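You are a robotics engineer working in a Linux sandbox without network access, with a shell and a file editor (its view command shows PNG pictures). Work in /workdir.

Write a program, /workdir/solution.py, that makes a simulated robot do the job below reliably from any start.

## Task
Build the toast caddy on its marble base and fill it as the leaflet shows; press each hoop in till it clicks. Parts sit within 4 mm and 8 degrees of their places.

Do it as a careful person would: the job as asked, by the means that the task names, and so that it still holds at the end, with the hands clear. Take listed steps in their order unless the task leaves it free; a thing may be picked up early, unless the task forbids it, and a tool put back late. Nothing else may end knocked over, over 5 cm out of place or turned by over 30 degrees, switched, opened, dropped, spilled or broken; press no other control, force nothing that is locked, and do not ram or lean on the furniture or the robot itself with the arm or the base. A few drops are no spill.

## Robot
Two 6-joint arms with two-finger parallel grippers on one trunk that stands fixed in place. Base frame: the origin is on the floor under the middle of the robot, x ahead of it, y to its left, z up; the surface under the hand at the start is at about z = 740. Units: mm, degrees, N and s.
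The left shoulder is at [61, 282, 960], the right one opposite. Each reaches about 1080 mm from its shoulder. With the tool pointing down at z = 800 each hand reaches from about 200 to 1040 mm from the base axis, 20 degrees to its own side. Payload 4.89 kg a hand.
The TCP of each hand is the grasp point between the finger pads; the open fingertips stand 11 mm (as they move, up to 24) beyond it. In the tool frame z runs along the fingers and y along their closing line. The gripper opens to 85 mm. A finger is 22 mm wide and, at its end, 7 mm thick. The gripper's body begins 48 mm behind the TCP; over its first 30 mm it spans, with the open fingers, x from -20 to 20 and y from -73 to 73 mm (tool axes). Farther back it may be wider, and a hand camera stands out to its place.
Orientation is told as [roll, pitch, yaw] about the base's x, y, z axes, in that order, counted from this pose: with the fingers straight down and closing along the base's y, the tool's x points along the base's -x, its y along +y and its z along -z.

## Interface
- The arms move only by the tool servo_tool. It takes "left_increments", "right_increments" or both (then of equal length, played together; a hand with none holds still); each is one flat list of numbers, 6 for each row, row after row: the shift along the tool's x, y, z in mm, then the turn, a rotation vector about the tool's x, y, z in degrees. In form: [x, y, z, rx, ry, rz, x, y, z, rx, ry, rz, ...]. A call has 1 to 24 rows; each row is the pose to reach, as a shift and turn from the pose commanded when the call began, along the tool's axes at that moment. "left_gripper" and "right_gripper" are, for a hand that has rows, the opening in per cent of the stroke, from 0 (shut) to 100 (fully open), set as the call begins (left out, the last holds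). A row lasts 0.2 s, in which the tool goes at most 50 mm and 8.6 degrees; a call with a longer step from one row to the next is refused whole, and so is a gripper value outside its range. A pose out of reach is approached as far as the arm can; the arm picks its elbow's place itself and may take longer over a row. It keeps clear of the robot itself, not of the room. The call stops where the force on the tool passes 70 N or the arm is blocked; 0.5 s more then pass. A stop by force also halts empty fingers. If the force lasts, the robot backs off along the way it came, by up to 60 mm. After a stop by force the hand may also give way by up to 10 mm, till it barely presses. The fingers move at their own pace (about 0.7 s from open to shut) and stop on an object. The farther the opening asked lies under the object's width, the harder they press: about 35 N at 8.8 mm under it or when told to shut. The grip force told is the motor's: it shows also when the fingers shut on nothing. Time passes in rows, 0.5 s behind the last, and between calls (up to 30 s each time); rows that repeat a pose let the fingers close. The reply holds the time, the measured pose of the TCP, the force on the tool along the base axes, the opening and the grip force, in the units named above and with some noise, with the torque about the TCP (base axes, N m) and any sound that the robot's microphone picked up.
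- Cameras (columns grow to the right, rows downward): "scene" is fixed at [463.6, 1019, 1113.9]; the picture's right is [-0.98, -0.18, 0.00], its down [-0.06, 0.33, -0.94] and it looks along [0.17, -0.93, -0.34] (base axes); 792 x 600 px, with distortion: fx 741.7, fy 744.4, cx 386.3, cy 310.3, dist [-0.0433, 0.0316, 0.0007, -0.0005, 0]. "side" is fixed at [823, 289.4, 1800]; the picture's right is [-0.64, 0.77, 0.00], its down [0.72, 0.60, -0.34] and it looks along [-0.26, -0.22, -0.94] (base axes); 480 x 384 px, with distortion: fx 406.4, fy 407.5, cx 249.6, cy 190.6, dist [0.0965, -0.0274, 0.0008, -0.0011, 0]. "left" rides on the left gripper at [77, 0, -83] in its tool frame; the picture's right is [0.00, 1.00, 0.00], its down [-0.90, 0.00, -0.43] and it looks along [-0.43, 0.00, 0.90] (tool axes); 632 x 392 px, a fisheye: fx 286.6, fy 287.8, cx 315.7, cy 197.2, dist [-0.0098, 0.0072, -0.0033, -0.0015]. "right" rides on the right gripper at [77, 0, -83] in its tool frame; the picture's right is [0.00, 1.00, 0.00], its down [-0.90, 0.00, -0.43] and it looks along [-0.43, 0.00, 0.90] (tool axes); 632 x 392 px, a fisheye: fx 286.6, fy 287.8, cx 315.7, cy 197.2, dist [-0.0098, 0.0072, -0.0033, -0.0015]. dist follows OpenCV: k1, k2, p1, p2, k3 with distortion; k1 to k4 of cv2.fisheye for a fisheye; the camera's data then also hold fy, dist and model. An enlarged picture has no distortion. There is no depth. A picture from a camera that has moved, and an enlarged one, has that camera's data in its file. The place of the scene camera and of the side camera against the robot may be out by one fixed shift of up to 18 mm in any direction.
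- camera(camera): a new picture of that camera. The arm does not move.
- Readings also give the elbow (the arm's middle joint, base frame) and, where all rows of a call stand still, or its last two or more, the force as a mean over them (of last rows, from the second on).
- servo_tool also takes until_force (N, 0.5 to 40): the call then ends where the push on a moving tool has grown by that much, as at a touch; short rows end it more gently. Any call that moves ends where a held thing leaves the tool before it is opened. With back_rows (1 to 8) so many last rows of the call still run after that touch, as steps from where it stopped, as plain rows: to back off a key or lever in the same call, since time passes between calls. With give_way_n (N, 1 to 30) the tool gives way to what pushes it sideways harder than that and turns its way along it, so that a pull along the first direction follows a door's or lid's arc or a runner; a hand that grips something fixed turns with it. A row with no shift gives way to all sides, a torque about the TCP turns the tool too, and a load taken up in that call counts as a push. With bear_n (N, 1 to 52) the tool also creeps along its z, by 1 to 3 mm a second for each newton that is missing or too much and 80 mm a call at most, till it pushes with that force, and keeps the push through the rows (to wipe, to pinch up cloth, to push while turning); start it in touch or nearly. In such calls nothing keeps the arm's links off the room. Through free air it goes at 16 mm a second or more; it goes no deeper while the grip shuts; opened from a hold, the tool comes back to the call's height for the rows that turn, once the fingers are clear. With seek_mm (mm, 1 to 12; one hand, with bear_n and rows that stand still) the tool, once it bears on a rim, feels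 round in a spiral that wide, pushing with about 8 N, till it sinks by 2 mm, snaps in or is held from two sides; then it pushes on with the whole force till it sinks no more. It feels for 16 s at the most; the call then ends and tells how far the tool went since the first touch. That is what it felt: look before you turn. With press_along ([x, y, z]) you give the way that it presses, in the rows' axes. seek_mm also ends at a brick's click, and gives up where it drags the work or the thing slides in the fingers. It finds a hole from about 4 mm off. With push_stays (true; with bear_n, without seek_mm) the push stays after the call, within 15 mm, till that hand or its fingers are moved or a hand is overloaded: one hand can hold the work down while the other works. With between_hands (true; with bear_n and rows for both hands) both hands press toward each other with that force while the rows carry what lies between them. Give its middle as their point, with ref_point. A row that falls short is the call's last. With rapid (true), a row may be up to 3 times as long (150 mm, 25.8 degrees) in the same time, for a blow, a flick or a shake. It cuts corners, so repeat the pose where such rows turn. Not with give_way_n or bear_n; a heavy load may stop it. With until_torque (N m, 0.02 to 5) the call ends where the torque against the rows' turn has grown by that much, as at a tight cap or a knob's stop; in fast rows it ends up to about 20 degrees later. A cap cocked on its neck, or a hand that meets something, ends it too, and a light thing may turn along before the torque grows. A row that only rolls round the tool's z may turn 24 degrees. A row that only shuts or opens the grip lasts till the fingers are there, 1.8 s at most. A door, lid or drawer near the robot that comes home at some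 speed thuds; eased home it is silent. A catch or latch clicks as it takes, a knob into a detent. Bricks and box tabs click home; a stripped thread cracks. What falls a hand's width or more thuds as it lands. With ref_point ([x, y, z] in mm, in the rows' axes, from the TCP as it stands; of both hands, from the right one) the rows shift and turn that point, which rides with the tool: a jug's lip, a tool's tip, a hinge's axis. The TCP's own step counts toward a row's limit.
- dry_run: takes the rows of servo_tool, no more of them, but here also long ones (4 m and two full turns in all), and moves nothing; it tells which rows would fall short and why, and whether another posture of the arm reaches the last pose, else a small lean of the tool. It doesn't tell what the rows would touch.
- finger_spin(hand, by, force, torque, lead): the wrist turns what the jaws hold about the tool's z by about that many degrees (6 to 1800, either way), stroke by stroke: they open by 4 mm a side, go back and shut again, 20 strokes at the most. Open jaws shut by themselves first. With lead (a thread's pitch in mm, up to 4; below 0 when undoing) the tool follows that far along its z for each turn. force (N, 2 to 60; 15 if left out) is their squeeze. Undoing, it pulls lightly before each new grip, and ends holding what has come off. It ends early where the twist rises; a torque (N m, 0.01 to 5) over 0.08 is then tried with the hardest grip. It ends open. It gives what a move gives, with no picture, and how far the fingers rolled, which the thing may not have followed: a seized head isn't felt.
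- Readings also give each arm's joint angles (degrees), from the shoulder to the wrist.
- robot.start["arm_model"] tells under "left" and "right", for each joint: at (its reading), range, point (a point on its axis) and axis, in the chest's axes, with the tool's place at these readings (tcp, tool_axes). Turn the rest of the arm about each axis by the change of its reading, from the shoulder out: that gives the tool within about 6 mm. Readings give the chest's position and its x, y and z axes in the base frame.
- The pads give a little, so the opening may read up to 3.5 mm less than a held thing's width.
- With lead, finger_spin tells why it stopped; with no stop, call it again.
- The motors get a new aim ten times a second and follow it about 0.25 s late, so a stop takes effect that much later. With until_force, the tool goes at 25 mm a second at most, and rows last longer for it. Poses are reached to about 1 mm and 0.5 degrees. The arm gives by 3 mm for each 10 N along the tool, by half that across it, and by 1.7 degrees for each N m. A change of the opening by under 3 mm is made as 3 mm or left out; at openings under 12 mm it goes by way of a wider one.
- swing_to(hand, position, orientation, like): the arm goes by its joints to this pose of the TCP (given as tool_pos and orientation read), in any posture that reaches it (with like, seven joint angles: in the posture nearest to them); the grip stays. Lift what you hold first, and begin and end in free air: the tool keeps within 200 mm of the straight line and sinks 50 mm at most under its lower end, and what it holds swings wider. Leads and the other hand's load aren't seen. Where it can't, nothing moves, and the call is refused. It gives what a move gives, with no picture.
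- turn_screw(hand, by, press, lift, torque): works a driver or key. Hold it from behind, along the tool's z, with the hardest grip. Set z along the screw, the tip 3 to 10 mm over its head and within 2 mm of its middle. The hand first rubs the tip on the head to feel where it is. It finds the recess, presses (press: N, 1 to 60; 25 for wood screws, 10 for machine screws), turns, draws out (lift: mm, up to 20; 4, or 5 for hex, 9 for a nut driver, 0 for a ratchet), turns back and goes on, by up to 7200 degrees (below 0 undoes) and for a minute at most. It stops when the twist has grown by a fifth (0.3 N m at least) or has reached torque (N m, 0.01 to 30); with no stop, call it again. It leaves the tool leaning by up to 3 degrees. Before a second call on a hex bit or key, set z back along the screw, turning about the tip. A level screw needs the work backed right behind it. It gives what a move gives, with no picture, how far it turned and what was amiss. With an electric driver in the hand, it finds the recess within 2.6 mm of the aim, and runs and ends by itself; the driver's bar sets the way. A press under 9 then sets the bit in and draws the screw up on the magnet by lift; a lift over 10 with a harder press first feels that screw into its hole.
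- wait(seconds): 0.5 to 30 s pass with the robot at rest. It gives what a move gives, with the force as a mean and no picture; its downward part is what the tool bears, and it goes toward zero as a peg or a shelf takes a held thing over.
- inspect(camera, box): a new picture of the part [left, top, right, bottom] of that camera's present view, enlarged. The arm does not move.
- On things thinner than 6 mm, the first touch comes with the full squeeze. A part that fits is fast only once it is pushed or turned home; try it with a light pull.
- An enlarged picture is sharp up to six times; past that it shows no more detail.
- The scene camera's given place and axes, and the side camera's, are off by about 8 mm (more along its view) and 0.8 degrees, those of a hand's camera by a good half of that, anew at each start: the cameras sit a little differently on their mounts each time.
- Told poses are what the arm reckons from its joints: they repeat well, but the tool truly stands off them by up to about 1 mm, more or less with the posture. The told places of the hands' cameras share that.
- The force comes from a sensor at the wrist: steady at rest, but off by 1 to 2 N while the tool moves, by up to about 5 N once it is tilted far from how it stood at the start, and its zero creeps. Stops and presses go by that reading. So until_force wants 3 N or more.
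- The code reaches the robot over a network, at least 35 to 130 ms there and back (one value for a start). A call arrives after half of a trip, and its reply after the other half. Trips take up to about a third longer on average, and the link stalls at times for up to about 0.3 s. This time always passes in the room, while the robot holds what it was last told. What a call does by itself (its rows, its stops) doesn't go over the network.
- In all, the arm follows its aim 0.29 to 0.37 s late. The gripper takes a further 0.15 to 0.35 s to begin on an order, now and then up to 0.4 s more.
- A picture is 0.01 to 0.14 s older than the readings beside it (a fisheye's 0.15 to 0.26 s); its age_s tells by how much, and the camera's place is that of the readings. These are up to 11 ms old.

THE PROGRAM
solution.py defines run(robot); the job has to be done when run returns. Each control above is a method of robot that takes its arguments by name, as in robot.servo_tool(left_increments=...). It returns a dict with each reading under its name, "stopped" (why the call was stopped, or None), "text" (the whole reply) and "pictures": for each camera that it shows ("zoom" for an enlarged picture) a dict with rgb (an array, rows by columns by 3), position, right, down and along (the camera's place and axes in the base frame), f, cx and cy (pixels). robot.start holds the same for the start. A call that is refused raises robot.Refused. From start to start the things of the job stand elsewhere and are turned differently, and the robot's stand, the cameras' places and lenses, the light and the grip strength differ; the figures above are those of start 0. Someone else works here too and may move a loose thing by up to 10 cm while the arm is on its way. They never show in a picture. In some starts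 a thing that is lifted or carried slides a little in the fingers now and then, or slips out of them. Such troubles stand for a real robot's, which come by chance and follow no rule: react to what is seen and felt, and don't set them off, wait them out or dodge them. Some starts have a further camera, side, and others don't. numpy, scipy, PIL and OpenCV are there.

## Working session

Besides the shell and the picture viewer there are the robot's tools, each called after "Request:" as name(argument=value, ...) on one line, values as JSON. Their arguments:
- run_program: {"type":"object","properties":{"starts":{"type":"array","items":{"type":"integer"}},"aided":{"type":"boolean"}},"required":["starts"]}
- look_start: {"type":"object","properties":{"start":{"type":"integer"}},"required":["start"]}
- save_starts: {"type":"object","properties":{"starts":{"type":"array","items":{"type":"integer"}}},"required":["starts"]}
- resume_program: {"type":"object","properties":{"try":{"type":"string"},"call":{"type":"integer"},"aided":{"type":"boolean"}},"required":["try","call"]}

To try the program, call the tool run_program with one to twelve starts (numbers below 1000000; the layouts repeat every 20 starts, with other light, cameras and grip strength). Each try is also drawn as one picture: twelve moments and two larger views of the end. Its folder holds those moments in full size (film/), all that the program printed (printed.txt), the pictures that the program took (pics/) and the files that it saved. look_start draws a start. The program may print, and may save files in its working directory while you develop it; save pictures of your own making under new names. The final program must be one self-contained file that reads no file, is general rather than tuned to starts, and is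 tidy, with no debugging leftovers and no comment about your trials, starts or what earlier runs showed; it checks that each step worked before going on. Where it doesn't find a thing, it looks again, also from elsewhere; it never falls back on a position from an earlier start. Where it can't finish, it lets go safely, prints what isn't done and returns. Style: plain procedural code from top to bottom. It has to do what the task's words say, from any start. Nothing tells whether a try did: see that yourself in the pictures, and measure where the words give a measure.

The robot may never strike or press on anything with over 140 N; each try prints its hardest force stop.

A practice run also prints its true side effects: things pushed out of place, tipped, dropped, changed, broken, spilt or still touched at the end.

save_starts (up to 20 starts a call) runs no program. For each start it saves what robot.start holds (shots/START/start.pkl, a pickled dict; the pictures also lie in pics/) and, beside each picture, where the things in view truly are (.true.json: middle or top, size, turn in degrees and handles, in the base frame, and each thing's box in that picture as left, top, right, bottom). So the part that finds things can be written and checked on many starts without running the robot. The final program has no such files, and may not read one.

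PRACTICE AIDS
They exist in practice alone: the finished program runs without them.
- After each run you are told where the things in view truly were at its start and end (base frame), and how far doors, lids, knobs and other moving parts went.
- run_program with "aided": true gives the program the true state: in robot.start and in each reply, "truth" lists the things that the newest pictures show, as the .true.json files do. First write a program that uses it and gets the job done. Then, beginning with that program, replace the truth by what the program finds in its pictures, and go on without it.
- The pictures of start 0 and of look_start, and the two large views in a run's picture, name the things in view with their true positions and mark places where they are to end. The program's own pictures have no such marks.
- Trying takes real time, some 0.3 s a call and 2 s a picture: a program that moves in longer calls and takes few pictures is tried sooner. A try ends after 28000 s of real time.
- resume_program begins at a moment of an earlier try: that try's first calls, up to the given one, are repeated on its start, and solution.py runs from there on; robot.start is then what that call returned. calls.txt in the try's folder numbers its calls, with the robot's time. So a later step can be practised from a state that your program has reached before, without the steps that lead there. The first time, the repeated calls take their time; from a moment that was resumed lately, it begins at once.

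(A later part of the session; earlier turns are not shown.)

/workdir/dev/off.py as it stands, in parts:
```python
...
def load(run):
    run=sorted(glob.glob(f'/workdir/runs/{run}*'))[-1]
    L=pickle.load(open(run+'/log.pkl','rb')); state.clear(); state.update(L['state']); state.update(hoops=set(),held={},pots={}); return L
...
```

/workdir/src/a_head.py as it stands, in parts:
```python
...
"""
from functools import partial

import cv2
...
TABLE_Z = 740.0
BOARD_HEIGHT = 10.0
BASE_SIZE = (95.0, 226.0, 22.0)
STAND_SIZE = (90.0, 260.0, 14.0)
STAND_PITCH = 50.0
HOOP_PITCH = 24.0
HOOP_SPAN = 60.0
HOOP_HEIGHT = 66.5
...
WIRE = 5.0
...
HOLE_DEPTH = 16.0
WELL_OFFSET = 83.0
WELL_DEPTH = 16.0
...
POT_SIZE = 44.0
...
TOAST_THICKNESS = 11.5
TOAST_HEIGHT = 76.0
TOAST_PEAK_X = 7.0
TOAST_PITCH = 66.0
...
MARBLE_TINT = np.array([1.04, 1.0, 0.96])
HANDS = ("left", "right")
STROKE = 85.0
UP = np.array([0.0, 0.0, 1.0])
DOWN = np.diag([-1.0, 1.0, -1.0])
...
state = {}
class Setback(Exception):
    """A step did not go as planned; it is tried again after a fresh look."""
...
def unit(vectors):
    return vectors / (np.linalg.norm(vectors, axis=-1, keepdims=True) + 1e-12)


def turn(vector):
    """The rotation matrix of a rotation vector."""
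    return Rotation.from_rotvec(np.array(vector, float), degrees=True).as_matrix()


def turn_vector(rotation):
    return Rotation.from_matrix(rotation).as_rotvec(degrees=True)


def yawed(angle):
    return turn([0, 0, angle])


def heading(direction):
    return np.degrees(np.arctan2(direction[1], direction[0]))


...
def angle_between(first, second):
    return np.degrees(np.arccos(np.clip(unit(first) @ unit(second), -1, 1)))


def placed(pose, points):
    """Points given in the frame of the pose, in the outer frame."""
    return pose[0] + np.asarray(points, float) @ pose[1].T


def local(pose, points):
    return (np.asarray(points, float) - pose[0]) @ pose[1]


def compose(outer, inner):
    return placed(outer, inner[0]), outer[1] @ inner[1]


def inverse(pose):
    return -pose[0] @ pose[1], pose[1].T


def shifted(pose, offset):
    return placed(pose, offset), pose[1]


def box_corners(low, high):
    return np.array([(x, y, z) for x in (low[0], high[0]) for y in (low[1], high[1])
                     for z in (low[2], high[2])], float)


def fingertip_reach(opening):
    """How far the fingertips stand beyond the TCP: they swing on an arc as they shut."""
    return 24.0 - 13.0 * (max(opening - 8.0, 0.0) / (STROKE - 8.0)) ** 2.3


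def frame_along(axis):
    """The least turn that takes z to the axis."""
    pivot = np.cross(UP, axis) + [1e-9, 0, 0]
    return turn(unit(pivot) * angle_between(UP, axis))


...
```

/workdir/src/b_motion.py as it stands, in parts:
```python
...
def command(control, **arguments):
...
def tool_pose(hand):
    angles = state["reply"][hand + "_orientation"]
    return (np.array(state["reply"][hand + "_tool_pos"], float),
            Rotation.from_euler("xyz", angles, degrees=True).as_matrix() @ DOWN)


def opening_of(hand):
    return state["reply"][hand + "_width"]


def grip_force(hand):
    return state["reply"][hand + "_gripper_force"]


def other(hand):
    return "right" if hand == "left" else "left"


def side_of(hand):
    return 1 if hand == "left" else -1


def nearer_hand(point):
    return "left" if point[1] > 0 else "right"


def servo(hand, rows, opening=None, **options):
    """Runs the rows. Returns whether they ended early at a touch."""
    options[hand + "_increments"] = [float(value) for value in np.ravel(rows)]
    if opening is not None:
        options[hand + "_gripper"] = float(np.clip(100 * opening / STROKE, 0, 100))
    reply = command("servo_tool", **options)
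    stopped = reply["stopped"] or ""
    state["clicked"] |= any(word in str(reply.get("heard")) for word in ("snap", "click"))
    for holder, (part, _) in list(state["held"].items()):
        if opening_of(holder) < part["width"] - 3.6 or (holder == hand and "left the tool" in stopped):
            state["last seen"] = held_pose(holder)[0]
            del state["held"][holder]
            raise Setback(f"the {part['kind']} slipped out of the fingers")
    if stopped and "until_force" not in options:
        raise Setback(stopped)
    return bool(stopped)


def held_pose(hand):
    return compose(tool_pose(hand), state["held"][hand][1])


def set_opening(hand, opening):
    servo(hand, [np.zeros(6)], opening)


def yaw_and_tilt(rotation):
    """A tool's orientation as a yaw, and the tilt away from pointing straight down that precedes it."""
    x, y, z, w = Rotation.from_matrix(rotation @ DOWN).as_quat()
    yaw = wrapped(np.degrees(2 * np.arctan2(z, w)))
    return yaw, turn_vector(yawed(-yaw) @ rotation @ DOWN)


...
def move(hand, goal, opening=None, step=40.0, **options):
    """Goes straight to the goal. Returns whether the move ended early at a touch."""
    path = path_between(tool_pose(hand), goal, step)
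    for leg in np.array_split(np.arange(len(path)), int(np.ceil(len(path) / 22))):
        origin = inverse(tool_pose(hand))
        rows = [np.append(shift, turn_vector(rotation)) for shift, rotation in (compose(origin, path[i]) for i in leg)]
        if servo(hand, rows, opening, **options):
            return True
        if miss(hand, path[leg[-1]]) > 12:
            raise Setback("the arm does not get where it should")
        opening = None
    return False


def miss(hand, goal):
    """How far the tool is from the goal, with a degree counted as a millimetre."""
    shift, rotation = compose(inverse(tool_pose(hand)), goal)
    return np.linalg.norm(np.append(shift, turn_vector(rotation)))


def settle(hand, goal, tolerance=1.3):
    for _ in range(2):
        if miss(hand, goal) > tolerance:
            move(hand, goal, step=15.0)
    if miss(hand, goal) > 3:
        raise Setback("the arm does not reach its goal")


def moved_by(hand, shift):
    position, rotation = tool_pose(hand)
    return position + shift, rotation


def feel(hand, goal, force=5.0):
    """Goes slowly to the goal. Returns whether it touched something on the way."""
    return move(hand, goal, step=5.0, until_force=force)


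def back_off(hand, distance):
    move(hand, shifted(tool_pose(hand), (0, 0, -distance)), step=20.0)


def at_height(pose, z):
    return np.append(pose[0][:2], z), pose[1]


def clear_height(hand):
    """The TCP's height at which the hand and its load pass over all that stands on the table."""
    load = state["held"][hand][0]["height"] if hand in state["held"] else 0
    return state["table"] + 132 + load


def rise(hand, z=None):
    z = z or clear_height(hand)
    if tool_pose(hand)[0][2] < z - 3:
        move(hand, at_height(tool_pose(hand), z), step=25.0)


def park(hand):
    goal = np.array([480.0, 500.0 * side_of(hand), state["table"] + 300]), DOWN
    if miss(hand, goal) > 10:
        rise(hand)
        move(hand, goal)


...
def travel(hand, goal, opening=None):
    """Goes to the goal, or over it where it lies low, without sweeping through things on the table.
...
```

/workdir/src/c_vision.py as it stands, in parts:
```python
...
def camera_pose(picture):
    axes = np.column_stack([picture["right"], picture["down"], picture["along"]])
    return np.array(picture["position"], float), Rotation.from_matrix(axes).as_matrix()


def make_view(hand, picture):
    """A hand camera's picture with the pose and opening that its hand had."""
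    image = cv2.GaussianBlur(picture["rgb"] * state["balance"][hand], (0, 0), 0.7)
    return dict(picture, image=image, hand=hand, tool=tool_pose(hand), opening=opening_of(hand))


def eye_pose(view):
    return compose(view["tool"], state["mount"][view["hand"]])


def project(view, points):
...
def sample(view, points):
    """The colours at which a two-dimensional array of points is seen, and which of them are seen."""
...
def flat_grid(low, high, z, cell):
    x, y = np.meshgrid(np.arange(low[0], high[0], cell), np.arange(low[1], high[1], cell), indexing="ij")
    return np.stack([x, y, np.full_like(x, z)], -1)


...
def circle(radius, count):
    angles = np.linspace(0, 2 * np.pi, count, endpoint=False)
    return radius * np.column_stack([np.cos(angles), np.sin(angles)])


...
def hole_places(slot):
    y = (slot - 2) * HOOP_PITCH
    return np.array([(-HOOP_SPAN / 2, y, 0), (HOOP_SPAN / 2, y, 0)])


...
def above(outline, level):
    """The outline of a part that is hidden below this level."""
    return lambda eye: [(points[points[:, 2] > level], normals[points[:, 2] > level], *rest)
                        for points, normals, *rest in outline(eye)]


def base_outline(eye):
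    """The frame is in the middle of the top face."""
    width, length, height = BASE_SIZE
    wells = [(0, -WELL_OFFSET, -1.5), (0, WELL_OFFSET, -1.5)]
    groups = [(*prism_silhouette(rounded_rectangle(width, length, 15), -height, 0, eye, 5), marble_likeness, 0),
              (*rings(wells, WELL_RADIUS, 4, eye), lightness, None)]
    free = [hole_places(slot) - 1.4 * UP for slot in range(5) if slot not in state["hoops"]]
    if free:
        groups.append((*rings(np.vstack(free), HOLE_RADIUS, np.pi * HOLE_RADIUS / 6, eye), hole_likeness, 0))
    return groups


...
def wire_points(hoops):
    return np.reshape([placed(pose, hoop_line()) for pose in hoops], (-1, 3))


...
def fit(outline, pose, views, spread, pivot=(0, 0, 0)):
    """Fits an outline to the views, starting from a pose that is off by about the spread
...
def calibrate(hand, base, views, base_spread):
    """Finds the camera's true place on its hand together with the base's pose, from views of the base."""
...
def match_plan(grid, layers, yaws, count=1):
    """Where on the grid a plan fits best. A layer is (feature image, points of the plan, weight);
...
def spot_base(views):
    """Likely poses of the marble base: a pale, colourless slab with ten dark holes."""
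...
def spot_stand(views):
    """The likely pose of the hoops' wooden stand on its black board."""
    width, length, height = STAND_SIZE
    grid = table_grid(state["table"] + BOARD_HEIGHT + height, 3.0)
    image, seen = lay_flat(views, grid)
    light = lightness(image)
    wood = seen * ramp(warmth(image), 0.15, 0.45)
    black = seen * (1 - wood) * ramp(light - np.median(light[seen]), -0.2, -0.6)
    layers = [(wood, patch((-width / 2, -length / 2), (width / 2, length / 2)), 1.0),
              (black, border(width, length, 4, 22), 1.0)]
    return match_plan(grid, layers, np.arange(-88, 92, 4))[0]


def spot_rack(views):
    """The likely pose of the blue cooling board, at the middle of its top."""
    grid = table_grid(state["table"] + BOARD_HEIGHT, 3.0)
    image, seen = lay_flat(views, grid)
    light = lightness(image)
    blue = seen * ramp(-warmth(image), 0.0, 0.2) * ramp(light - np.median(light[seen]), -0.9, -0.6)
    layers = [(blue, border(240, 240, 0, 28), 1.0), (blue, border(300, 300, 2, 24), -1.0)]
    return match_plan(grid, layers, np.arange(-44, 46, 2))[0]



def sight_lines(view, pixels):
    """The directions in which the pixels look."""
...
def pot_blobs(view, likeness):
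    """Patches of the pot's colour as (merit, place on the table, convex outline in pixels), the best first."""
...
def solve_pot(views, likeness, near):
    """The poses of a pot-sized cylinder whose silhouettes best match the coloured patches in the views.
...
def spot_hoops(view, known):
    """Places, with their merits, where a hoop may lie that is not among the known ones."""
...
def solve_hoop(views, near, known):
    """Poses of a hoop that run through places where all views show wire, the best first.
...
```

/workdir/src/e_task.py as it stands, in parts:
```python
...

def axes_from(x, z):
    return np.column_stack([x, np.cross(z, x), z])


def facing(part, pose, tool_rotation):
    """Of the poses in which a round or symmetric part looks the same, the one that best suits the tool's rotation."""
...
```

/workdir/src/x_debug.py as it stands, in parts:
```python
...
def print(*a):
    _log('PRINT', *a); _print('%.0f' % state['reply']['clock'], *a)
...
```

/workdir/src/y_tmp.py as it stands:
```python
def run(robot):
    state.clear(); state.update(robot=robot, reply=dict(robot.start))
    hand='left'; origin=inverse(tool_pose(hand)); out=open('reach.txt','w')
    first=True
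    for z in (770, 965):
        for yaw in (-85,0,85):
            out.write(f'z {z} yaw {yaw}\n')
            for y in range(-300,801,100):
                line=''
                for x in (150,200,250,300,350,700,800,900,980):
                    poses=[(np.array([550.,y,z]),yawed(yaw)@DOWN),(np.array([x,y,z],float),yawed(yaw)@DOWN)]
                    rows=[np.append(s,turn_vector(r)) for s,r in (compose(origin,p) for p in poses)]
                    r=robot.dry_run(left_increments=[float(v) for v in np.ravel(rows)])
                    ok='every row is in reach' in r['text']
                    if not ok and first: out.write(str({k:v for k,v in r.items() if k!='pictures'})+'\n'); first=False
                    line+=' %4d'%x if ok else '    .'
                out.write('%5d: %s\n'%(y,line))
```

```bash
cd /workdir && cat runs/018_start0/reach.txt | cut -c1-700; python3 - <<'E'
import json,glob,numpy as np
for s in range(20):
    seen={}
    for f in glob.glob(f'/workdir/shots/{s}/pics/*.true.json'):
        for t in json.load(open(f))['things']: seen[t['name']]=t
    b=seen['marble caddy base']; l=seen.get('leaflet'); k=seen['black parts board']
    print(s,b['centre'],b['yaw'],np.subtract(l['centre'],b['centre']),l['size'],l['yaw'],l.get('tilt'),k['centre'],k['yaw'],k['size'])
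E
```

```text
z 770 yaw -85
{'stopped': None, 'text': "left hand would fall short: row 2 (row 2: the arm would meet the robot's body; short by 76.0 mm and 0.0 degrees; no clear posture reaches the last pose from here)", 'left hand would fall short': "row 2 (row 2: the arm would meet the robot's body; short by 76.0 mm and 0.0 degrees; no clear posture reaches the last pose from here)", 'truth': [{'name': 'marble caddy base', 'centre': [670.0, 97.0, 751.0], 'size': [95.0, 226.0, 22.0], 'yaw': -4.0, 'tilt': 0, 'foot_top_z': [740.0, 762.0]}, {'name': 'red jam pot', 'centre': [499.0, 416.0, 762.0], 'size': [44.0, 44.0, 44.0], 'yaw': -93.0, 'tilt': 90, 'foot_top_z': [732.0, 791.0]}, {'name': 'blue butter pot', 'centre': [599
 -300:     .    .  250  300  350    .    .    .    .
 -200:     .    .  250  300  350    .    .    .    .
 -100:     .    .  250  300  350  700  800    .    .
    0:     .    .  250  300  350  700  800    .    .
  100:     .    .  250  300  350  700  800  900    .
  200:     .    .  250  300  350  700  800  900    .
  300:     .    .    .    .  350  700  800  900  980
  400:     .    .    .    .  350  700  800  900  980
  500:     .    .    .    .  350  700  800  900  980
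  600:     .    .    .  300  350  700  800  900    .
  700:     .  200  250  300  350  700  800  900    .
  800:     .  200  250  300  350  700  800  900    .
z 770 yaw 0
 -300:     .    .  250  300  350    .    .    .    .
 -200:     .  200  250  300  350    .    .    .    .
 -100:     .  200  250  300  350  700  800    .    .
    0:     .  200  250  300  350  700  800    .    .
  100:     .  200  250  300  350  700  800  900    .
  200:     .    .  250  300  350  700  800  900    .
  300:     .    .    .    .  350  700  800  900  980
  400:     .    .    .    .  350  700  800  900  980
  500:     .    .    .    .  350  700  800  900  980
  600:     .    .    .  300  350  700  800  900    .
  700:   150  200  250  300  350  700  800  900    .
  800:   150  200  250  300  350  700  800  900    .
z 770 yaw 85
 -300:     .    .  250  300  350    .    .    .    .
 -200:     .    .  250  300  350    .    .    .    .
 -100:     .    .  250  300  350  700  800    .    .
    0:     .    .  250  300  350  700  800    .    .
  100:     .    .  250  300  350  700  800  900    .
  200:     .    .  250  300  350  700  800  900    .
  300:     .    .    .    .  350  700  800  900  980
  400:     .    .    .    .  350  700  800  900  980
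  500:     .    .    .    .  350  700  800  900  980
  600:     .    .    .  300  350  700  800  900    .
  700:   150  200  250  300  350  700  800  900    .
  800:   150  200  250  300  350  700  800  900    .
z 965 yaw -85
 -300:     .    .    .    .    .    .    .    .    .
 -200:     .  200  250  300  350  700    .    .    .
 -100:   150  200  250  300  350  700    .    .    .
    0:   150  200  250  300  350  700  800    .    .
  100:   150  200  250  300  350  700  800    .    .
  200:   150  200  250  300  350  700  800  900    .
  300:     .    .  250  300  350  700  800  900    .
  400:     .    .    .  300  350  700  800  900    .
  500:     .    .  250  300  350  700  800  900    .
  600:     .  200  250  300  350  700  800  900    .
  700:     .  200  250  300  350  700  800  900    .
  800:     .  200  250  300  350  700  800    .    .
z 965 yaw 0
 -300:     .    .    .    .    .    .    .    .    .
 -200:     .  200  250  300  350  700    .    .    .
 -100:   150  200  250  300  350  700    .    .    .
    0:   150  200  250  300  350  700  800    .    .
  100:   150  200  250  300  350  700  800    .    .
  200:   150  200  250  300  350  700  800  900    .
  300:     .  200  250  300  350  700  800  900    .
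  400:     .    .    .  300  350  700  800  900    .
  500:     .    .  250  300  350  700  800  900    .
  600:   150  200  250  300  350  700  800  900    .
  700:   150  200  250  300  350  700  800  900    .
  800:   150  200  250  300  350  700  800    .    .
z 965 yaw 85
 -300:     .    .    .    .    .    .    .    .    .
 -200:     .  200  250  300  350  700    .    .    .
 -100:   150  200  250  300  350  700    .    .    .
    0:   150  200  250  300  350  700  800    .    .
  100:   150  200  250  300  350  700  800    .    .
  200:   150  200  250  300  350  700  800  900    .
  300:     .    .  250  300  350  700  800  900    .
  400:     .    .    .  300  350  700  800  900    .
  500:     .    .  250  300  350  700  800  900    .
  600:   150  200  250  300  350  700  800  900    .
  700:   150  200  250  300  350  700  800  900    .
  800:   150  200  250  300  350  700  800    .    .
0 [670.0, 97.0, 751.0] -4.0 [289.  16. 122.] [420.0, 193.0, 265.0] -93.0 0 [694.0, 385.0, 752.0] -90.0 [300.0, 300.0, 24.0]
1 [654.0, -17.0, 751.0] 2.0 [300.  13. 122.] [420.0, 193.0, 265.0] -90.0 0 [686.0, 297.0, 752.0] -89.0 [300.0, 300.0, 24.0]
2 [586.0, -71.0, 751.0] 2.0 [272.  18. 122.] [420.0, 193.0, 265.0] -90.0 0 [586.0, 246.0, 752.0] -93.0 [300.0, 300.0, 24.0]
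3 [568.0, 26.0, 751.0] 0.0 [292.  -2. 122.] [420.0, 193.0, 265.0] -90.0 0 [590.0, 345.0, 752.0] -90.0 [300.0, 300.0, 24.0]Traceback (most recent call last):
  File "<stdin>", line 7, in <module>
TypeError: 'NoneType' object is not subscriptable
```

```bash
cd /workdir && rm src/y_tmp.py && cp -r src dev/src_old && python3 - <<'E'
import re
p='src/a_head.py'; s=open(p).read()
s=s.replace("from functools import partial\n","from contextlib import suppress\nfrom functools import partial\n")
s=s.replace("BOARD_HEIGHT = 10.0\n","BOARD_SIZE = (300.0, 300.0, 10.0)\n")
s=s.replace('''def frame_along(axis):''','''def axes_from(x, z):
    return np.column_stack([x, np.cross(z, x), z])


def frame_along(axis):''')
open(p,'w').write(s)

p='src/b_motion.py'; s=open(p).read()
s=s.replace('''def servo(hand, rows''','''def rows_to(hand, poses):
    """The poses as shifts and turns from where the tool is."""
    origin = inverse(tool_pose(hand))
    return [np.append(shift, turn_vector(rotation)) for shift, rotation in (compose(origin, pose) for pose in poses)]


def in_reach(hand, poses):
    reply = command("dry_run", **{hand + "_increments": np.ravel(rows_to(hand, poses)).tolist()})
    return "fall short" not in reply["text"]


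def servo(hand, rows''')
s=s.replace('''    options[hand + "_increments"] = [float(value) for value in np.ravel(rows)]
''','''    options[hand + "_increments"] = np.ravel(rows).tolist()
''')
s=s.replace('''        origin = inverse(tool_pose(hand))
        rows = [np.append(shift, turn_vector(rotation)) for shift, rotation in (compose(origin, path[i]) for i in leg)]
        if servo(hand, rows, opening, **options):''','''        if servo(hand, rows_to(hand, [path[i] for i in leg]), opening, **options):''')
s=s.replace('''    shift, rotation = compose(inverse(tool_pose(hand)), goal)
    return np.linalg.norm(np.append(shift, turn_vector(rotation)))
''','''    return np.linalg.norm(rows_to(hand, [goal]))
''')
s=s.replace('''def feel(hand, goal, force=5.0):''','''def feel(hand, goal, force=5.0, step=5.0):''').replace("move(hand, goal, step=5.0, until_force=force)","move(hand, goal, step=step, until_force=force)")
open(p,'w').write(s)

p='src/c_vision.py'; s=open(p).read()
s=s.replace("BOARD_HEIGHT","BOARD_SIZE[2]")
s=s.replace('''    free = [hole_places(slot) - 1.4 * UP for slot in range(5) if slot not in state["hoops"]]''','''    free = [hole_places(slot) - 1.4 * UP for slot in range(len(seated("hoop")))[::-1]]''') if 0 else s
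s=s.replace('''    free = [hole_places(slot) - 1.4 * UP for slot in range(5) if slot not in state["hoops"]]''','''    taken = [part.get("slot") for part in state["done"]]
    free = [hole_places(slot) - 1.4 * UP for slot in range(5) if slot not in taken]''')
s=s.replace("    return match_plan(grid, layers, np.arange(-44, 46, 2))[0]\n\n\n\n","    return match_plan(grid, layers, np.arange(-44, 46, 2))[0]\n\n\n")
open(p,'w').write(s)
E
cat > src/d_find.py <<'E'


# ---------------------------------------------------------------- the parts

def make_parts():
    """The parts in the leaflet's order. 'place' is where a part belongs, in the frame of the base; 'grip' is the
    tool's pose on its top; 'height' is how far it hangs below the TCP; 'gap' is how far over its place it is lined up.
    The openings are for coming down on it ('wide'), for holding it ('tight') and for letting go ('loose')."""
    def at(x, y, z, yaw=0):
        return np.array([x, y, z], float), yawed(yaw)

    def gripped(x, top, depth, width):
        return np.array([x, 0, top - depth + fingertip_reach(width)]), DOWN

    half = POT_SIZE / 2
    hoops = [dict(kind="hoop", name=f"hoop {5 - slot}", slot=slot, outline=hoop_outline,
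                  box=box_corners((-33, -3, 0), (33, 3, HOOP_HEIGHT)), height=HOOP_HEIGHT - 15, gap=HOLE_DEPTH + 7,
                  place=at(0, (slot - 2) * HOOP_PITCH, -HOLE_DEPTH), grip=gripped(0, HOOP_HEIGHT, 15, WIRE),
                  width=WIRE, wide=(32.0, 16.0), tight=0.0, loose=14.0) for slot in (4, 3, 2, 1, 0)]
    pots = [dict(kind="pot", name=name, likeness=likeness, filling=filling,
                 outline=partial(pot_outline, likeness=likeness, filling=filling),
                 box=box_corners((-half,) * 3, (half,) * 3), height=POT_SIZE - 10, gap=WELL_DEPTH + 7,
                 place=at(0, side * WELL_OFFSET, half - WELL_DEPTH, -90 * side), grip=gripped(0, half, 19, POT_SIZE),
                 width=POT_SIZE, wide=(66.0, 54.0), tight=0.0, loose=56.0)
            for name, likeness, filling, side in (("butter pot", blue_likeness, butter_tone, 1),
                                                  ("jam pot", red_likeness, jam_tone, -1))]
    slices = [dict(kind="toast", name=f"slice {gap + 1}", outline=toast_outline,
                   box=box_corners((-68, -6, 0), (68, 6, TOAST_HEIGHT)), height=TOAST_HEIGHT - 13, gap=HOOP_HEIGHT + 14,
                   place=at(0, (1.5 - gap) * HOOP_PITCH, 0),
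                   grip=gripped(TOAST_PEAK_X, TOAST_HEIGHT, 14, TOAST_THICKNESS),
                   width=TOAST_THICKNESS, wide=(30.0,), tight=10.7, loose=15.5) for gap in range(4)]
    return hoops + pots + slices


def place_of(part):
    return compose(state["base"], part["place"])


def seated(kind):
    return [place_of(part) for part in state["done"] if part["kind"] == kind]


def in_place(part, pose):
    shift, rotation = compose(inverse(place_of(part)), facing(part, pose, place_of(part)[1] @ DOWN))
    middle = part["box"].mean(0)
    return np.linalg.norm(shift + rotation @ middle - middle) < 3.3 and np.linalg.norm(turn_vector(rotation)) < 6


def twins(part, pose):
    """The poses in which a round or symmetric part looks the same."""
    turns = {"pot": range(0, 360, 2), "hoop": (0, 180), "toast": (0,)}[part["kind"]]
    return [(pose[0], pose[1] @ yawed(angle)) for angle in turns]


def facing(part, pose, tool_rotation):
    return max(twins(part, pose), key=lambda twin: np.trace(tool_rotation.T @ twin[1] @ DOWN))


# ---------------------------------------------------------------- looking

def viewpoint(hand, target, yaw, slope, distance):
    """The tool's pose whose camera faces the target from that distance, looking `slope` degrees off straight down."""
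    eye, axes = state["mount"][hand]
    rotation = yawed(yaw) @ turn([0, angle_between(axes[:, 2], UP) - slope, 0]) @ DOWN
    return target - rotation @ (eye + distance * axes[:, 2]), rotation


def look(hand, points, margin=10.0):
    """An enlarged picture of the points and a margin (mm) round them."""
    lens = dict(state["lens"][hand], hand=hand, tool=tool_pose(hand))
    pixels = project(lens, points)
    pad = margin * lens["f"] / np.linalg.norm(np.mean(points, axis=0) - eye_pose(lens)[0])
    size = np.array(lens["rgb"].shape[1::-1])
    low = np.clip(pixels.min(0) - pad, 0, size - 40).astype(int)
    high = np.clip(pixels.max(0) + pad, low + 40, size).astype(int)
    return make_view(hand, command("inspect", camera=hand, box=[*low.tolist(), *high.tolist()])["pictures"]["zoom"])


def look_from(hand, points, yaw, slope, distance, margin=10.0):
    position, rotation = viewpoint(hand, np.mean(points, axis=0), yaw, slope, distance)
    travel(hand, (np.clip(position, (320, -720, 0), (810, 720, 2000)), rotation), STROKE)
    return look(hand, points, margin)


def whole_view(hand):
    return make_view(hand, command("camera", camera=hand)["pictures"][hand])


def overviews(hand):
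    """Whole pictures of the table from one place after another, for as long as the caller asks for more."""
    for x, y in ((500, 220), (430, 400), (430, 20), (620, 330), (620, 60), (520, -180)):
        park(other(hand))
        travel(hand, (np.array([x, y * side_of(hand), state["table"] + 310.0]), DOWN), STROKE)
        yield whole_view(hand)


def views_round(place, reach):
    """Pictures of a place from the left, the front and the right."""
    corners = place + box_corners((-reach, -reach, -20), (reach, reach, 25))
    return [look_from(nearer_hand(place), corners, yaw, 28, 330, 20) for yaw in (-85, 0, 85)]


def top_corners(pose, size):
    return placed(pose, box_corners((-size[0] / 2, -size[1] / 2, 0), (size[0] / 2, size[1] / 2, 0)))


def yaw_of(pose):
    return heading(pose[1][:, 0])


def levelled(pose, z):
    return np.append(pose[0][:2], z), yawed(yaw_of(pose))


# ---------------------------------------------------------------- finding the base

def view_base(hand, base, yaw, slope, distance, margin=15.0):
    return look_from(hand, top_corners(base, BASE_SIZE), yaw_of(base) + yaw, slope, distance, margin)


def base_guesses(hand):
    yield state["base"]
    for overview in overviews(hand):
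        yield from spot_base([overview])


def find_base(hand):
    """Returns the view in which the base was recognised."""
    park(other(hand))
    for guess in base_guesses(hand):
        if guess[0][0] < 820:
            view = view_base(hand, guess, 0, 10, 280, 25)
            base, support = fit(base_outline, guess, [view], (8, 8, 3, 0.4, 0.4, 3))
            if support > 0.6:
                state["base"] = levelled(base, state["table"] + BASE_SIZE[2])
                return view
    raise Setback("the marble base is not to be seen")


def calibrate_camera(hand):
    """Finds the camera's place on the hand, and its colour cast, from the marble base."""
    views = [find_base(hand)]
    views += [view_base(hand, state["base"], yaw * side_of(hand), slope, distance)
              for yaw, slope, distance in ((70, 18, 200), (0, 24, 210), (-70, 36, 390))]
    base, support = calibrate(hand, state["base"], views, (8, 8, 0.7, 0.1, 0.1, 3))
    if support < 0.6:
        raise Setback("the views of the base disagree")
    state["table"] = base[0][2] - BASE_SIZE[2]
    state["base"] = levelled(base, base[0][2])
    colours, seen = sample(views[0], placed(base, flat_grid((-22, -55), (22, 55), 0, 1.0)))
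    colours = colours[seen & (colours.max(-1) < 245)]
    if len(colours) > 100:
        marble = np.median(colours, axis=0)
        state["balance"][hand] *= marble[1] / marble * MARBLE_TINT


def refit_base(view):
    """Takes the base's pose anew from the view of the hand that works on it. Returns whether it was seen."""
    part, in_hand = state["held"].get(view["hand"], (None, None))
    if part and part["kind"] == "pot":
        view = dict(view, load=in_hand[0])
    base, support = fit(base_outline, state["base"], [view], (2, 2, 0, 0, 0, 0.7))
    if support > 0.45:
        state["base"] = base
    return support > 0.45


def registered(view):
    """The view shifted so that it shows the base where the working hand has found it."""
    base, support = fit(base_outline, state["base"], [view], (1.5, 1.5, 1, 0.1, 0.1, 0.4))
    if support < 0.4:
        return view
    return dict(view, tool=compose(state["base"], compose(inverse(base), view["tool"])))


# ---------------------------------------------------------------- finding hoops

def holder_guesses(hand, name, spot):
    if name in state:
        yield state[name]
    for overview in overviews(hand):
        score, pose = spot([overview])
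        if score > 0.35:
            yield pose


def hoops_in_stand():
    for guess in holder_guesses("left", "stand", spot_stand):
        view = look_from("left", top_corners(guess, STAND_SIZE) + 20 * UP, yaw_of(guess) + 30, 30, 290, 30)
        stand, support = fit(stand_outline, guess, [view], (8, 8, 0, 0, 0, 3))
        if support > 0.5:
            state["stand"] = stand
            fits = [fit(above(hoop_outline, STAND_SIZE[2] + 2), shifted(stand, (0, slot * STAND_PITCH, -STAND_SIZE[2])),
                        [view], (1, 1, 0.3, 5, 0.5, 1.5), (0, 0, 7)) for slot in range(-2, 3)]
            return [pose for pose, support in fits if support > 0.65]
    return []


def hoop_guesses(known):
    """Places where a hoop may have fallen, the likeliest first."""
    if state["last seen"] is not None:
        yield state["last seen"]
    doubtful = []
    for hand in HANDS:
        for overview in overviews(hand):
            spots = spot_hoops(overview, known)
            doubtful += spots
            yield from (place for merit, place in spots if merit > 0.62)
    for name in {"stand", "base"} & set(state):
        yield from placed(state[name], [(0, y, 0) for y in (-85, 0, 85)])
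    yield from (place for _, place in sorted(doubtful, key=lambda spot: -spot[0])[:10])


def examine_hoop(place, known):
    """Looks from three sides for a hoop that is not among the known ones. Returns its pose, if there is one."""
    views = views_round(place, 55)
    best, best_support = None, 0.72
    for pose in solve_hoop(views, place, known):
        for _ in range(2):
            pose, support = fit(hoop_outline, pose, views, (1.5, 1.5, 1.5, 3, 3, 3), (0, 0, 35))
        if support > best_support and all(np.linalg.norm(pose[0] - other_hoop[0]) > 4 for other_hoop in known):
            best, best_support = pose, support
    return best


def fallen_hoop(known):
    tried = []
    for place in hoop_guesses(known):
        place = np.append(place[:2], state["table"] + 15)
        if all(np.linalg.norm(place - spot) > 25 for spot in tried):
            tried.append(place)
            pose = examine_hoop(place, known)
            if pose is not None:
                state["last seen"] = placed(pose, (0, 0, HOOP_HEIGHT / 2))
                return [pose]
    return []


def find_hoops(_):
    """The hoops that are not yet seated; one that has fallen comes first."""
    standing = hoops_in_stand()
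    known = standing + seated("hoop")
    return (fallen_hoop(known) if len(known) < 5 else []) + standing


# ---------------------------------------------------------------- finding pots and toast

def mouth_evidence(part, pose, views):
    """Above zero if the filling shows at the pot's z end, or fails to at the other one."""
    evidence = 0.0
    for view in views:
        eye = local(pose, eye_pose(view)[0])
        if abs(eye[2]) > POT_SIZE / 2 + 0.22 * np.linalg.norm(eye):
            end = np.sign(eye[2])
            face = [np.column_stack([circle(radius, 36), np.full(36, end * POT_SIZE / 2)]) for radius in range(8, 19)]
            evidence += end * np.percentile(part["filling"](sample(view, placed(pose, face))[0]), 85)
    return evidence


def examine_pot(part, place):
    """Looks from three sides at what may be the pot. Returns its pose, if it is.
    A pot that stands on an end is taken to be the right way up unless it has had a fall."""
    views = views_round(place, 37)
    best, best_support = None, 0.6
    for pose in solve_pot(views, part["likeness"], place):
        rising = pose[1][2, 2]
        if (rising if abs(rising) > 0.7 and state["last seen"] is None else mouth_evidence(part, pose, views)) < 0:
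            pose = pose[0], pose[1] @ turn([180, 0, 0])
        for _ in range(2):
            pose, support = fit(part["outline"], pose, views, (1.5, 1.5, 1.5, 4, 4, 0))
        if support > best_support and 16 < pose[0][2] - state["table"] < 75:
            best, best_support = pose, support
    return best


def find_pot(part):
    refused = []
    for hand in HANDS:
        for overview in overviews(hand):
            for merit, place, _ in pot_blobs(overview, part["likeness"]):
                if merit > 0.2 and len(refused) < 8 and all(np.linalg.norm(place - spot) > 30 for spot in refused):
                    pose = examine_pot(part, place)
                    if pose is not None:
                        return [pose]
                    refused.append(place)
    return []


def pots_beside(part, place):
    """Other pots that lie near the place, which the hand has just looked at."""
    view = whole_view(nearer_hand(place))
    poses = [examine_pot(pot, spot) for pot in state["to do"] if pot["kind"] == "pot" and pot is not part
             for merit, spot, _ in pot_blobs(view, pot["likeness"])[:1]
             if merit > 0.2 and np.linalg.norm(spot - place) < 110]
    return [pose for pose in poses if pose is not None]


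def find_toast(_):
    for rack in holder_guesses("right", "rack", spot_rack):
        corners = placed(rack, box_corners((-87, -105, 0), (49, 105, TOAST_HEIGHT)))
        view = look_from("right", corners, yaw_of(rack), 15, 300, 20)
        for slot in (1.5, 0.5, -0.5, -1.5):
            guess = shifted(rack, (-19, slot * TOAST_PITCH, 0))
            pose, support = fit(toast_outline, guess, [view], (7, 7, 0.3, 3, 0.3, 3))
            if support > 0.6:
                state["rack"] = rack
                return [pose]
    return []
E
cat > src/e_grip.py <<'E'


# ---------------------------------------------------------------- choosing a grip

def slab(pose, size):
    """Points on the top of something flat."""
    return placed(pose, flat_grid(np.multiply(size[:2], -0.5), np.multiply(size[:2], 0.5) + 1, 0, 3.5)).reshape(-1, 3)


def wire_skin(hoops):
    return (wire_points(hoops)[:, None] + WIRE / 2 * np.vstack([np.eye(3), -np.eye(3)])).reshape(-1, 3)


def pot_skin(pose):
    half = POT_SIZE / 2
    hoops = [(half, z) for z in np.linspace(-half, half, 9)] + [(r, z) for r in (7, 15) for z in (-half, half)]
    return placed(pose, np.vstack([np.column_stack([circle(radius, 36), np.full(36, z)]) for radius, z in hoops]))


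def surroundings(place, hoops, pots):
    """Points on the table round the place and on all that stands on it, given the loose hoops and pots."""
    leaflet = shifted(at_height(state["base"], state["table"]), (260, 0, 130))[0], turn([0, -52, 0])
    clouds = [slab((np.append(place[:2], state["table"]), np.eye(3)), (260, 260)), slab(leaflet, (330, 460)),
              slab(state["base"], BASE_SIZE), wire_skin(hoops + seated("hoop"))]
    clouds += [pot_skin(pose) for pose in pots + seated("pot")]
    if "stand" in state:
        clouds += [slab(state["stand"], STAND_SIZE), slab(shifted(state["stand"], (60, 0, -STAND_SIZE[2])), BOARD_SIZE)]
    if "rack" in state:
        clouds += [slab(state["rack"], BOARD_SIZE), slab(shifted(state["rack"], (-19, 0, TOAST_HEIGHT)), (136, 210))]
    points = np.vstack(clouds)
    return points[np.linalg.norm((points - place)[:, :2], axis=1) < 190]


def clearance(tool, opening, tip, points):
    """How near the open hand comes to the points on its way to this pose; below zero if it runs into them.
    What the fingertips only just come down on does not count."""
    points = local(tool, points)
    points = points[points[:, 2] < tip - 3]
    points[:, 1] = abs(points[:, 1])
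    nearest = 50.0
    for low, high in (((-11, -50, -500), (11, opening / 2 + 10, tip + 50)),
                      ((-20, -50, -500), (20, opening / 2 + 32, tip - 36)), ((-45, -50, -500), (105, 45, -52))):
        beyond = np.maximum(low - points, points - high)
        distances = np.linalg.norm(np.maximum(beyond, 0), axis=1) + np.minimum(beyond.max(1), 0)
        nearest = distances.min(initial=nearest)
    return nearest


def end_grips(part, pose):
    """Tool poses on the part's top; for a pot that is upside down, on its bottom."""
    if part["kind"] == "pot" and pose[1][2, 2] < 0:
        pose = pose[0], pose[1] @ turn([180, 0, 0])
    return [compose(twin, part["grip"]) for twin in twins(part, pose)[::5 if part["kind"] == "pot" else 1]]


def side_grips(part, pose):
    """Tool poses across a pot near its bottom, or across a hoop's leg; they leave the top free for the other hand."""
    spots, depth = {"pot": ([(0, 0, -12)], 10), "toast": ([], 0),
                    "hoop": ([(x * HOOP_SPAN / 2, 0, z) for x in (-1, 1) for z in (30, 17)], 2)}[part["kind"]]
    axis = pose[1][:, 2]
    ways = [turn(angle * axis) @ unit(axis * axis[2] - UP + [1e-6, 0, 0]) for angle in (0, -15, 15, -30, 30, -45, 45)]
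    return [(placed(pose, spot) + (depth - fingertip_reach(part["width"])) * way, axes_from(x, way))
            for spot in spots for way in ways for x in (axis, -axis)]


def crowding(room):
    return 40 * np.exp(-room / 3)


def grip_cost(part, tool, opening, points):
    tip = fingertip_reach(part["width"])
    yaw, tilt = yaw_and_tilt(tool[1])
    failures = sum(np.linalg.norm(tool[0] - tried[0]) < 6 and np.trace(tool[1].T @ tried[1]) > 2.9
                   for tried in state["grips tried"])
    return (crowding(clearance(tool, opening, tip, points)) + 0.5 * crowding((opening - part["width"]) / 2)
            + 0.15 * np.linalg.norm(tilt) + 0.02 * abs(yaw) + 0.15 * max(abs(yaw) - 100, 0) + 8 * failures)


def lies_under(pose, hoops):
    """Whether the wire of other hoops passes over this one."""
    gaps = wire_points(hoops)[:, None] - wire_points([pose])
    return np.any((np.linalg.norm(gaps[..., :2], axis=-1) < WIRE) & (gaps[..., 2] > 2))


def choose_grip(part, poses):
    """The roomiest grip within reach on any of the like parts, as (hand, part's pose, tool's pose, opening)."""
    hoops = poses if part["kind"] == "hoop" else []
    in_holder = part["kind"] == "toast" or (hoops and poses[0][1][2, 2] > 0.9)
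    pots = [] if in_holder else pots_beside(part, poses[0][0])
    choices = []
    for rank, pose in enumerate(poses):
        others = [hoop for hoop in hoops if hoop is not pose]
        points = surroundings(pose[0], others, pots) if part["kind"] != "toast" else np.zeros((0, 3))
        own = wire_skin([pose] if hoops else [])
        handicap = 20 * min(rank, 1) + rank + 40 * bool(hoops and lies_under(pose, others))
        for extra, tools in ((0, end_grips(part, pose)), (8, side_grips(part, pose))):
            for tool in tools:
                if tool[1][2, 2] < -0.62 and abs(yaw_and_tilt(tool[1])[0]) < 140:
                    tips = placed(tool, (0, 0, fingertip_reach(part["width"]) - 8))
                    near = np.vstack([points, own[np.linalg.norm(own - tips, axis=1) > 34]])
                    choices += [(handicap + extra + grip_cost(part, tool, opening, near), pose, tool, opening)
                                for opening in part["wide"]]
    for _, pose, tool, opening in sorted(choices, key=lambda choice: choice[0])[:40]:
        start = shifted(tool, (0, 0, -65))
        over = at_height(start, state["table"] + 150)
        for hand in (nearer_hand(pose[0]), other(nearer_hand(pose[0]))):
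            if in_reach(hand, [(over[0], DOWN), over, start, tool, at_height(tool, state["table"] + 185)]):
                return hand, pose, tool, opening
    raise Setback(f"no hand can get at the {part['kind']}")


# ---------------------------------------------------------------- taking parts

def crosswise(in_hand):
    return abs(in_hand[1][2, 2]) < 0.7


def close_on(hand, part, pose):
    """Toast is gripped in a single stroke to just under its thickness; a further small step would crush it."""
    in_hand, opening = compose(inverse(tool_pose(hand)), pose), opening_of(hand)
    set_opening(hand, part["tight"])
    if abs(opening_of(hand) - part["width"]) > 3.5:
        set_opening(hand, opening)
        raise Setback(f"the fingers did not close on the {part['kind']}")
    state["held"][hand] = part, in_hand


def let_go(hand):
    state["last seen"] = held_pose(hand)[0]
    part, _ = state["held"].pop(hand)
    set_opening(hand, part["loose"])


def pick(part, hand, pose, tool, opening):
    """Comes down along the fingers, makes sure that the part is still there, grips it and lifts it.
    On a hoop's leg the fingers go on till they stand on what it lies on."""
    state["grips tried"].append(tool)
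    by_leg = part["kind"] == "hoop" and crosswise(compose(inverse(tool), pose))
    travel(hand, shifted(tool, (0, 0, -65)), opening)
    settle(hand, shifted(tool, (0, 0, -65)), 3.0)
    if feel(hand, shifted(tool, (0, 0, -7 * by_leg))):
        raise Setback("the hand met something on its way down")
    outline = above(hoop_outline, STAND_SIZE[2] + 2) if part["kind"] == "hoop" else part["outline"]
    found, support = fit(outline, pose, [look(hand, placed(pose, part["box"]))], (1, 1, 0.1, 1, 0.3, 1))
    if support < 0.45 or np.linalg.norm(found[0] - pose[0]) > 4:
        raise Setback(f"the {part['kind']} is not where it was")
    aside = local(tool_pose(hand), placed(found, local(pose, placed(tool, (0, 0, 12)))))[1]
    if abs(aside) > 1.2:
        move(hand, shifted(tool_pose(hand), (0, aside, 0)))
    if by_leg:
        feel(hand, shifted(tool_pose(hand), (0, 0, 13)), 4.0, 1.5)
    close_on(hand, part, found)
    gripped = tool_pose(hand)
    if feel(hand, moved_by(hand, 32 * UP), 10):
        feel(hand, gripped)
        let_go(hand)
        raise Setback(f"the {part['kind']} does not come free")


def tool_for(hand, pose):
    """The tool's pose that puts the held part at this pose."""
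    return compose(pose, inverse(state["held"][hand][1]))


def hand_over(giver):
    """Passes a part that is held crosswise to the other hand, which takes it by its top.
    The hands lean towards each other, so that neither has to lie level."""
    taker, side = other(giver), side_of(giver)
    part, in_hand = state["held"][giver]
    top, along = unit(np.array([0, -side, 1.0])), unit(np.array([0, -side, -1.0]))
    rotation = axes_from(top, along) @ axes_from(unit(in_hand[1][:, 2] * [1, 1, 0]), UP).T
    park(taker)
    travel(giver, (np.array([470.0, 0, state["table"] + 150]), rotation))
    pose = held_pose(giver)
    if part["kind"] == "hoop":
        pose, _ = fit(hoop_outline, pose, [look(giver, placed(pose, part["box"]))], (2, 2, 2, 3, 3, 3), (0, 0, 30))
    pose = facing(part, pose, axes_from(along if part["kind"] == "pot" else unit(0.6 * along - [1, 0, 0]), -top))
    move(taker, shifted(compose(pose, part["grip"]), (0, 0, -110)), part["wide"][0])
    pose, support = fit(part["outline"], pose, [look(taker, placed(pose, part["box"]))], (2, 2, 1, 3, 3, 2))
    if support < 0.35:
        raise Setback(f"the {part['kind']} is not seen in the hand")
    tool = compose(pose, part["grip"])
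    gap = -local(tool_pose(giver), placed(tool, (0, 0, fingertip_reach(part["width"])))) @ (top @ rotation)
    tool = shifted(tool, (0, 0, -max(gap + 15, 0)))
    move(taker, shifted(tool, (0, 0, -45)))
    settle(taker, shifted(tool, (0, 0, -45)))
    if feel(taker, tool):
        raise Setback("the hands met")
    close_on(taker, part, pose)
    let_go(giver)
    back_off(giver, 80)
    park(giver)


def set_down(hand, lean=0.0):
    """Puts what the hand holds on the free table in front of the robot."""
    tool = np.array([440.0, 130.0 * side_of(hand), state["table"] + 20]), turn([lean * -side_of(hand), 0, 0]) @ yawed(90 * side_of(hand)) @ DOWN
    travel(hand, tool)
    move(hand, at_height(tool, state["table"] + 110))
    feel(hand, tool)
    let_go(hand)
    back_off(hand, 60)
    rise(hand)
E
cat > src/f_task.py <<'E'


# ---------------------------------------------------------------- putting parts in

def watch(hand, part):
    """Stations the free hand, on its own side, so that its camera sees the part's place from the side."""
    height, angle = {"hoop": (30, 62), "pot": (26, 25), "toast": (60, 62)}[part["kind"]]
    target = placed(state["base"], np.append(part["place"][0][:2], height))
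    yaw = -side_of(hand) * max(angle - side_of(hand) * yaw_of(state["base"]), 25)
    goal = viewpoint(hand, target, yaw, 58, 315)
    if miss(hand, goal) > 5:
        rise(hand)
        move(hand, goal, STROKE)


def two_views(hand, part, pose):
    """The part and the base as both cameras see them."""
    corners = np.vstack([placed(pose, part["box"]), top_corners(state["base"], BASE_SIZE)])
    own = look(hand, corners)
    refit_base(own)
    return [own, registered(look(other(hand), corners))]


def measure_in_hand(hand):
    """Finds how the part sits in the fingers; the search is widened if it has slid far."""
    part, _ = state["held"][hand]
    guess = held_pose(hand)
    pivot = local(guess, placed(tool_pose(hand), (0, 0, 12)))
    views = two_views(hand, part, guess)
    pose, support = fit(part["outline"], guess, views, (2, 1.2, 2, 2, 4, 1), pivot)
    if support < 0.62:
        pose, support = max((pose, support), fit(part["outline"], guess, views, (4, 1.2, 5, 4, 10, 2), pivot),
                            key=lambda result: result[1])
    if support < 0.45:
        raise Setback(f"the {part['kind']} is not seen in the hand")
    state["held"][hand] = part, compose(inverse(tool_pose(hand)), pose)


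def line_up(hand, part):
    """Brings the held part over its place, and corrects for how it sits in the fingers."""
    def goal():
        return tool_for(hand, shifted(place_of(part), (0, 0, part["gap"])))

    for _ in range(4):
        if feel(hand, goal()):
            move(hand, moved_by(hand, 7 * UP))
        measure_in_hand(hand)
        if miss(hand, goal()) < 4:
            break
    else:
        raise Setback(f"the {part['kind']} cannot be brought over its place")
    settle(hand, goal())
    foot = (0, 0, part["box"][0, 2])
    for _ in range(3):
        shift = (placed(place_of(part), foot) - placed(held_pose(hand), foot)) * [1, 1, 0]
        if np.linalg.norm(shift) > 0.72:
            move(hand, moved_by(hand, shift))


def push_till_click(hand, most, travel_limit):
    """Presses down a little at a time, till the click is heard, the force is reached or the way is used up."""
    start = tool_pose(hand)
    for _ in range(int(travel_limit / 2)):
        if state["clicked"] or state["reply"][hand + "_wrist_force"][2] > most:
            break
        servo(hand, [np.append(-2 * UP @ start[1], np.zeros(3))] * 2)


def press_hoop(hand, part):
    """Presses on the middle of the bar with the shut fingertips, set crosswise to it."""
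    tool = compose(place_of(part), ((HOOP_HEIGHT + fingertip_reach(0)) * UP, yawed(90 * side_of(hand)) @ DOWN))
    rise(hand, tool[0][2] + 20)
    move(hand, shifted(tool, (0, 0, -20)), 0)
    settle(hand, shifted(tool, (0, 0, -20)))
    if feel(hand, shifted(tool, (0, 0, 4))):
        push_till_click(hand, 55, 30)


def put_in(hand, part):
    def height():
        return local(place_of(part), held_pose(hand)[0])[2]

    part, in_hand = state["held"][hand]
    state["held"][hand] = part, facing(part, in_hand, DOWN.T @ DOWN) if False else in_hand
    travel(hand, tool_for(hand, place_of(part)))
    if not refit_base(look(hand, top_corners(state["base"], BASE_SIZE))):
        find_base(other(hand))
        raise Setback("the base is not where it was")
    watch(other(hand), part)
    line_up(hand, part)
    state["clicked"] = False
    goal = moved_by(hand, -(height() + (0.5 if part["kind"] == "toast" else 3)) * UP)
    feel(hand, goal)
    if part["kind"] != "toast" and 6 < height() < HOLE_DEPTH - 1.2:
        feel(hand, goal, 12)
    if height() > 6:
        raise Setback(f"the {part['kind']} does not go in")
    if part["kind"] == "hoop":
        push_till_click(hand, 0.45 * grip_force(hand), 10)
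    let_go(hand)


def pose_in_seat(hand, part):
    """The pose of the part, if it is seen at its place."""
    travel(hand, compose(place_of(part), part["grip"]))
    watch(other(hand), part)
    views = two_views(hand, part, place_of(part))
    outline = above(part["outline"], 2 - part["place"][0][2])
    fits = [fit(outline, place_of(part), views, spread) for spread in ((1.5, 1.5, 1.5, 2, 2, 1), (5, 2, 2, 4, 2, 2))]
    pose, support = max(fits, key=lambda result: result[1])
    return pose if support > 0.55 else None


# ---------------------------------------------------------------- the job

def find(part):
    """The poses at which the part, or others like it, can be had. If it was last seen at its place, that comes first."""
    place = place_of(part)[0]
    if state["last seen"] is not None and np.linalg.norm((state["last seen"] - place)[:2]) < 30:
        pose = pose_in_seat(nearer_hand(place), part)
        if pose is not None and (in_place(part, pose) or part["kind"] == "toast"):
            return [pose]
    poses = {"hoop": find_hoops, "pot": find_pot, "toast": find_toast}[part["kind"]](part)
    if not poses:
        raise Setback(f"no {part['kind']} is to be seen")
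    return poses


def holder():
    return next(iter(state["held"]))


def install(part):
    """Seats the part, starting from whatever the hands hold and the cameras see."""
    while not state["held"]:
        poses = find(part)
        if in_place(part, poses[0]):
            if part["kind"] == "hoop" and not state["clicked"]:
                travel(nearer_hand(poses[0][0]), compose(place_of(part), part["grip"]))
                press_hoop(nearer_hand(poses[0][0]), part)
            return
        pick(part, *choose_grip(part, poses))
    if state["held"][holder()][1][1][2, 2] > 0.7:
        set_down(holder(), 60)
        raise Setback(f"the {part['kind']} was upside down and has been laid on its side")
    if crosswise(state["held"][holder()][1]):
        hand_over(holder())
    hand = holder()
    put_in(hand, part)
    if part["kind"] == "hoop" and not state["clicked"]:
        press_hoop(hand, part)
    pose = pose_in_seat(hand, part)
    if pose is None or not in_place(part, pose):
        raise Setback(f"the {part['kind']} does not sit in its place")


def recover():
    """Draws both hands back out of whatever they were at, the empty ones first."""
    for hand in sorted(HANDS, key=lambda hand: hand in state["held"]):
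        if hand not in state["held"] and opening_of(hand) < 12:
            set_opening(hand, 15.5)
        if tool_pose(hand)[1][2, 2] > -0.95:
            with suppress(Setback):
                back_off(hand, 70)
            position, rotation = tool_pose(hand)
            upright = yawed(yaw_and_tilt(rotation)[0]) @ DOWN
            move(hand, at_height((position, upright), max(position[2], clear_height(hand))))
        rise(hand)


def persist(name, step, *arguments):
    """Tries a step, several times if need be. Returns whether it was done."""
    for attempt in range(8):
        try:
            if attempt:
                recover()
            step(*arguments)
            return True
        except Setback as setback:
            print(f"{name}: {setback}")
    return False


def withdraw():
    recover()
    for hand in list(state["held"]):
        set_down(hand)
    for hand in HANDS:
        park(hand)


def run(robot):
    state.clear()
    state.update({"robot": robot, "reply": dict(robot.start), "table": TABLE_Z, "held": {}, "clicked": False,
                  "to do": make_parts(), "done": [], "lens": {hand: robot.start["pictures"][hand] for hand in HANDS},
                  "balance": {hand: np.ones(3, np.float32) for hand in HANDS}})
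    state["mount"] = {hand: compose(inverse(tool_pose(hand)), camera_pose(state["lens"][hand])) for hand in HANDS}
    state["base"] = spot_base([make_view(hand, state["lens"][hand]) for hand in HANDS])[0]
    if all(persist(f"{hand} camera", calibrate_camera, hand) for hand in ("right", "left")):
        for part in list(state["to do"]):
            state.update({"last seen": None, "grips tried": [], "clicked": False})
            if not persist(part["name"], install, part):
                break
            state["done"].append(state["to do"].pop(0))
    persist("withdrawing", withdraw)
    if state["to do"]:
        print("Not done:", ", ".join(part["name"] for part in state["to do"]))
    else:
        print("The caddy is built and filled.")
E
rm src/e_task.py
```

```text
(no output)
```

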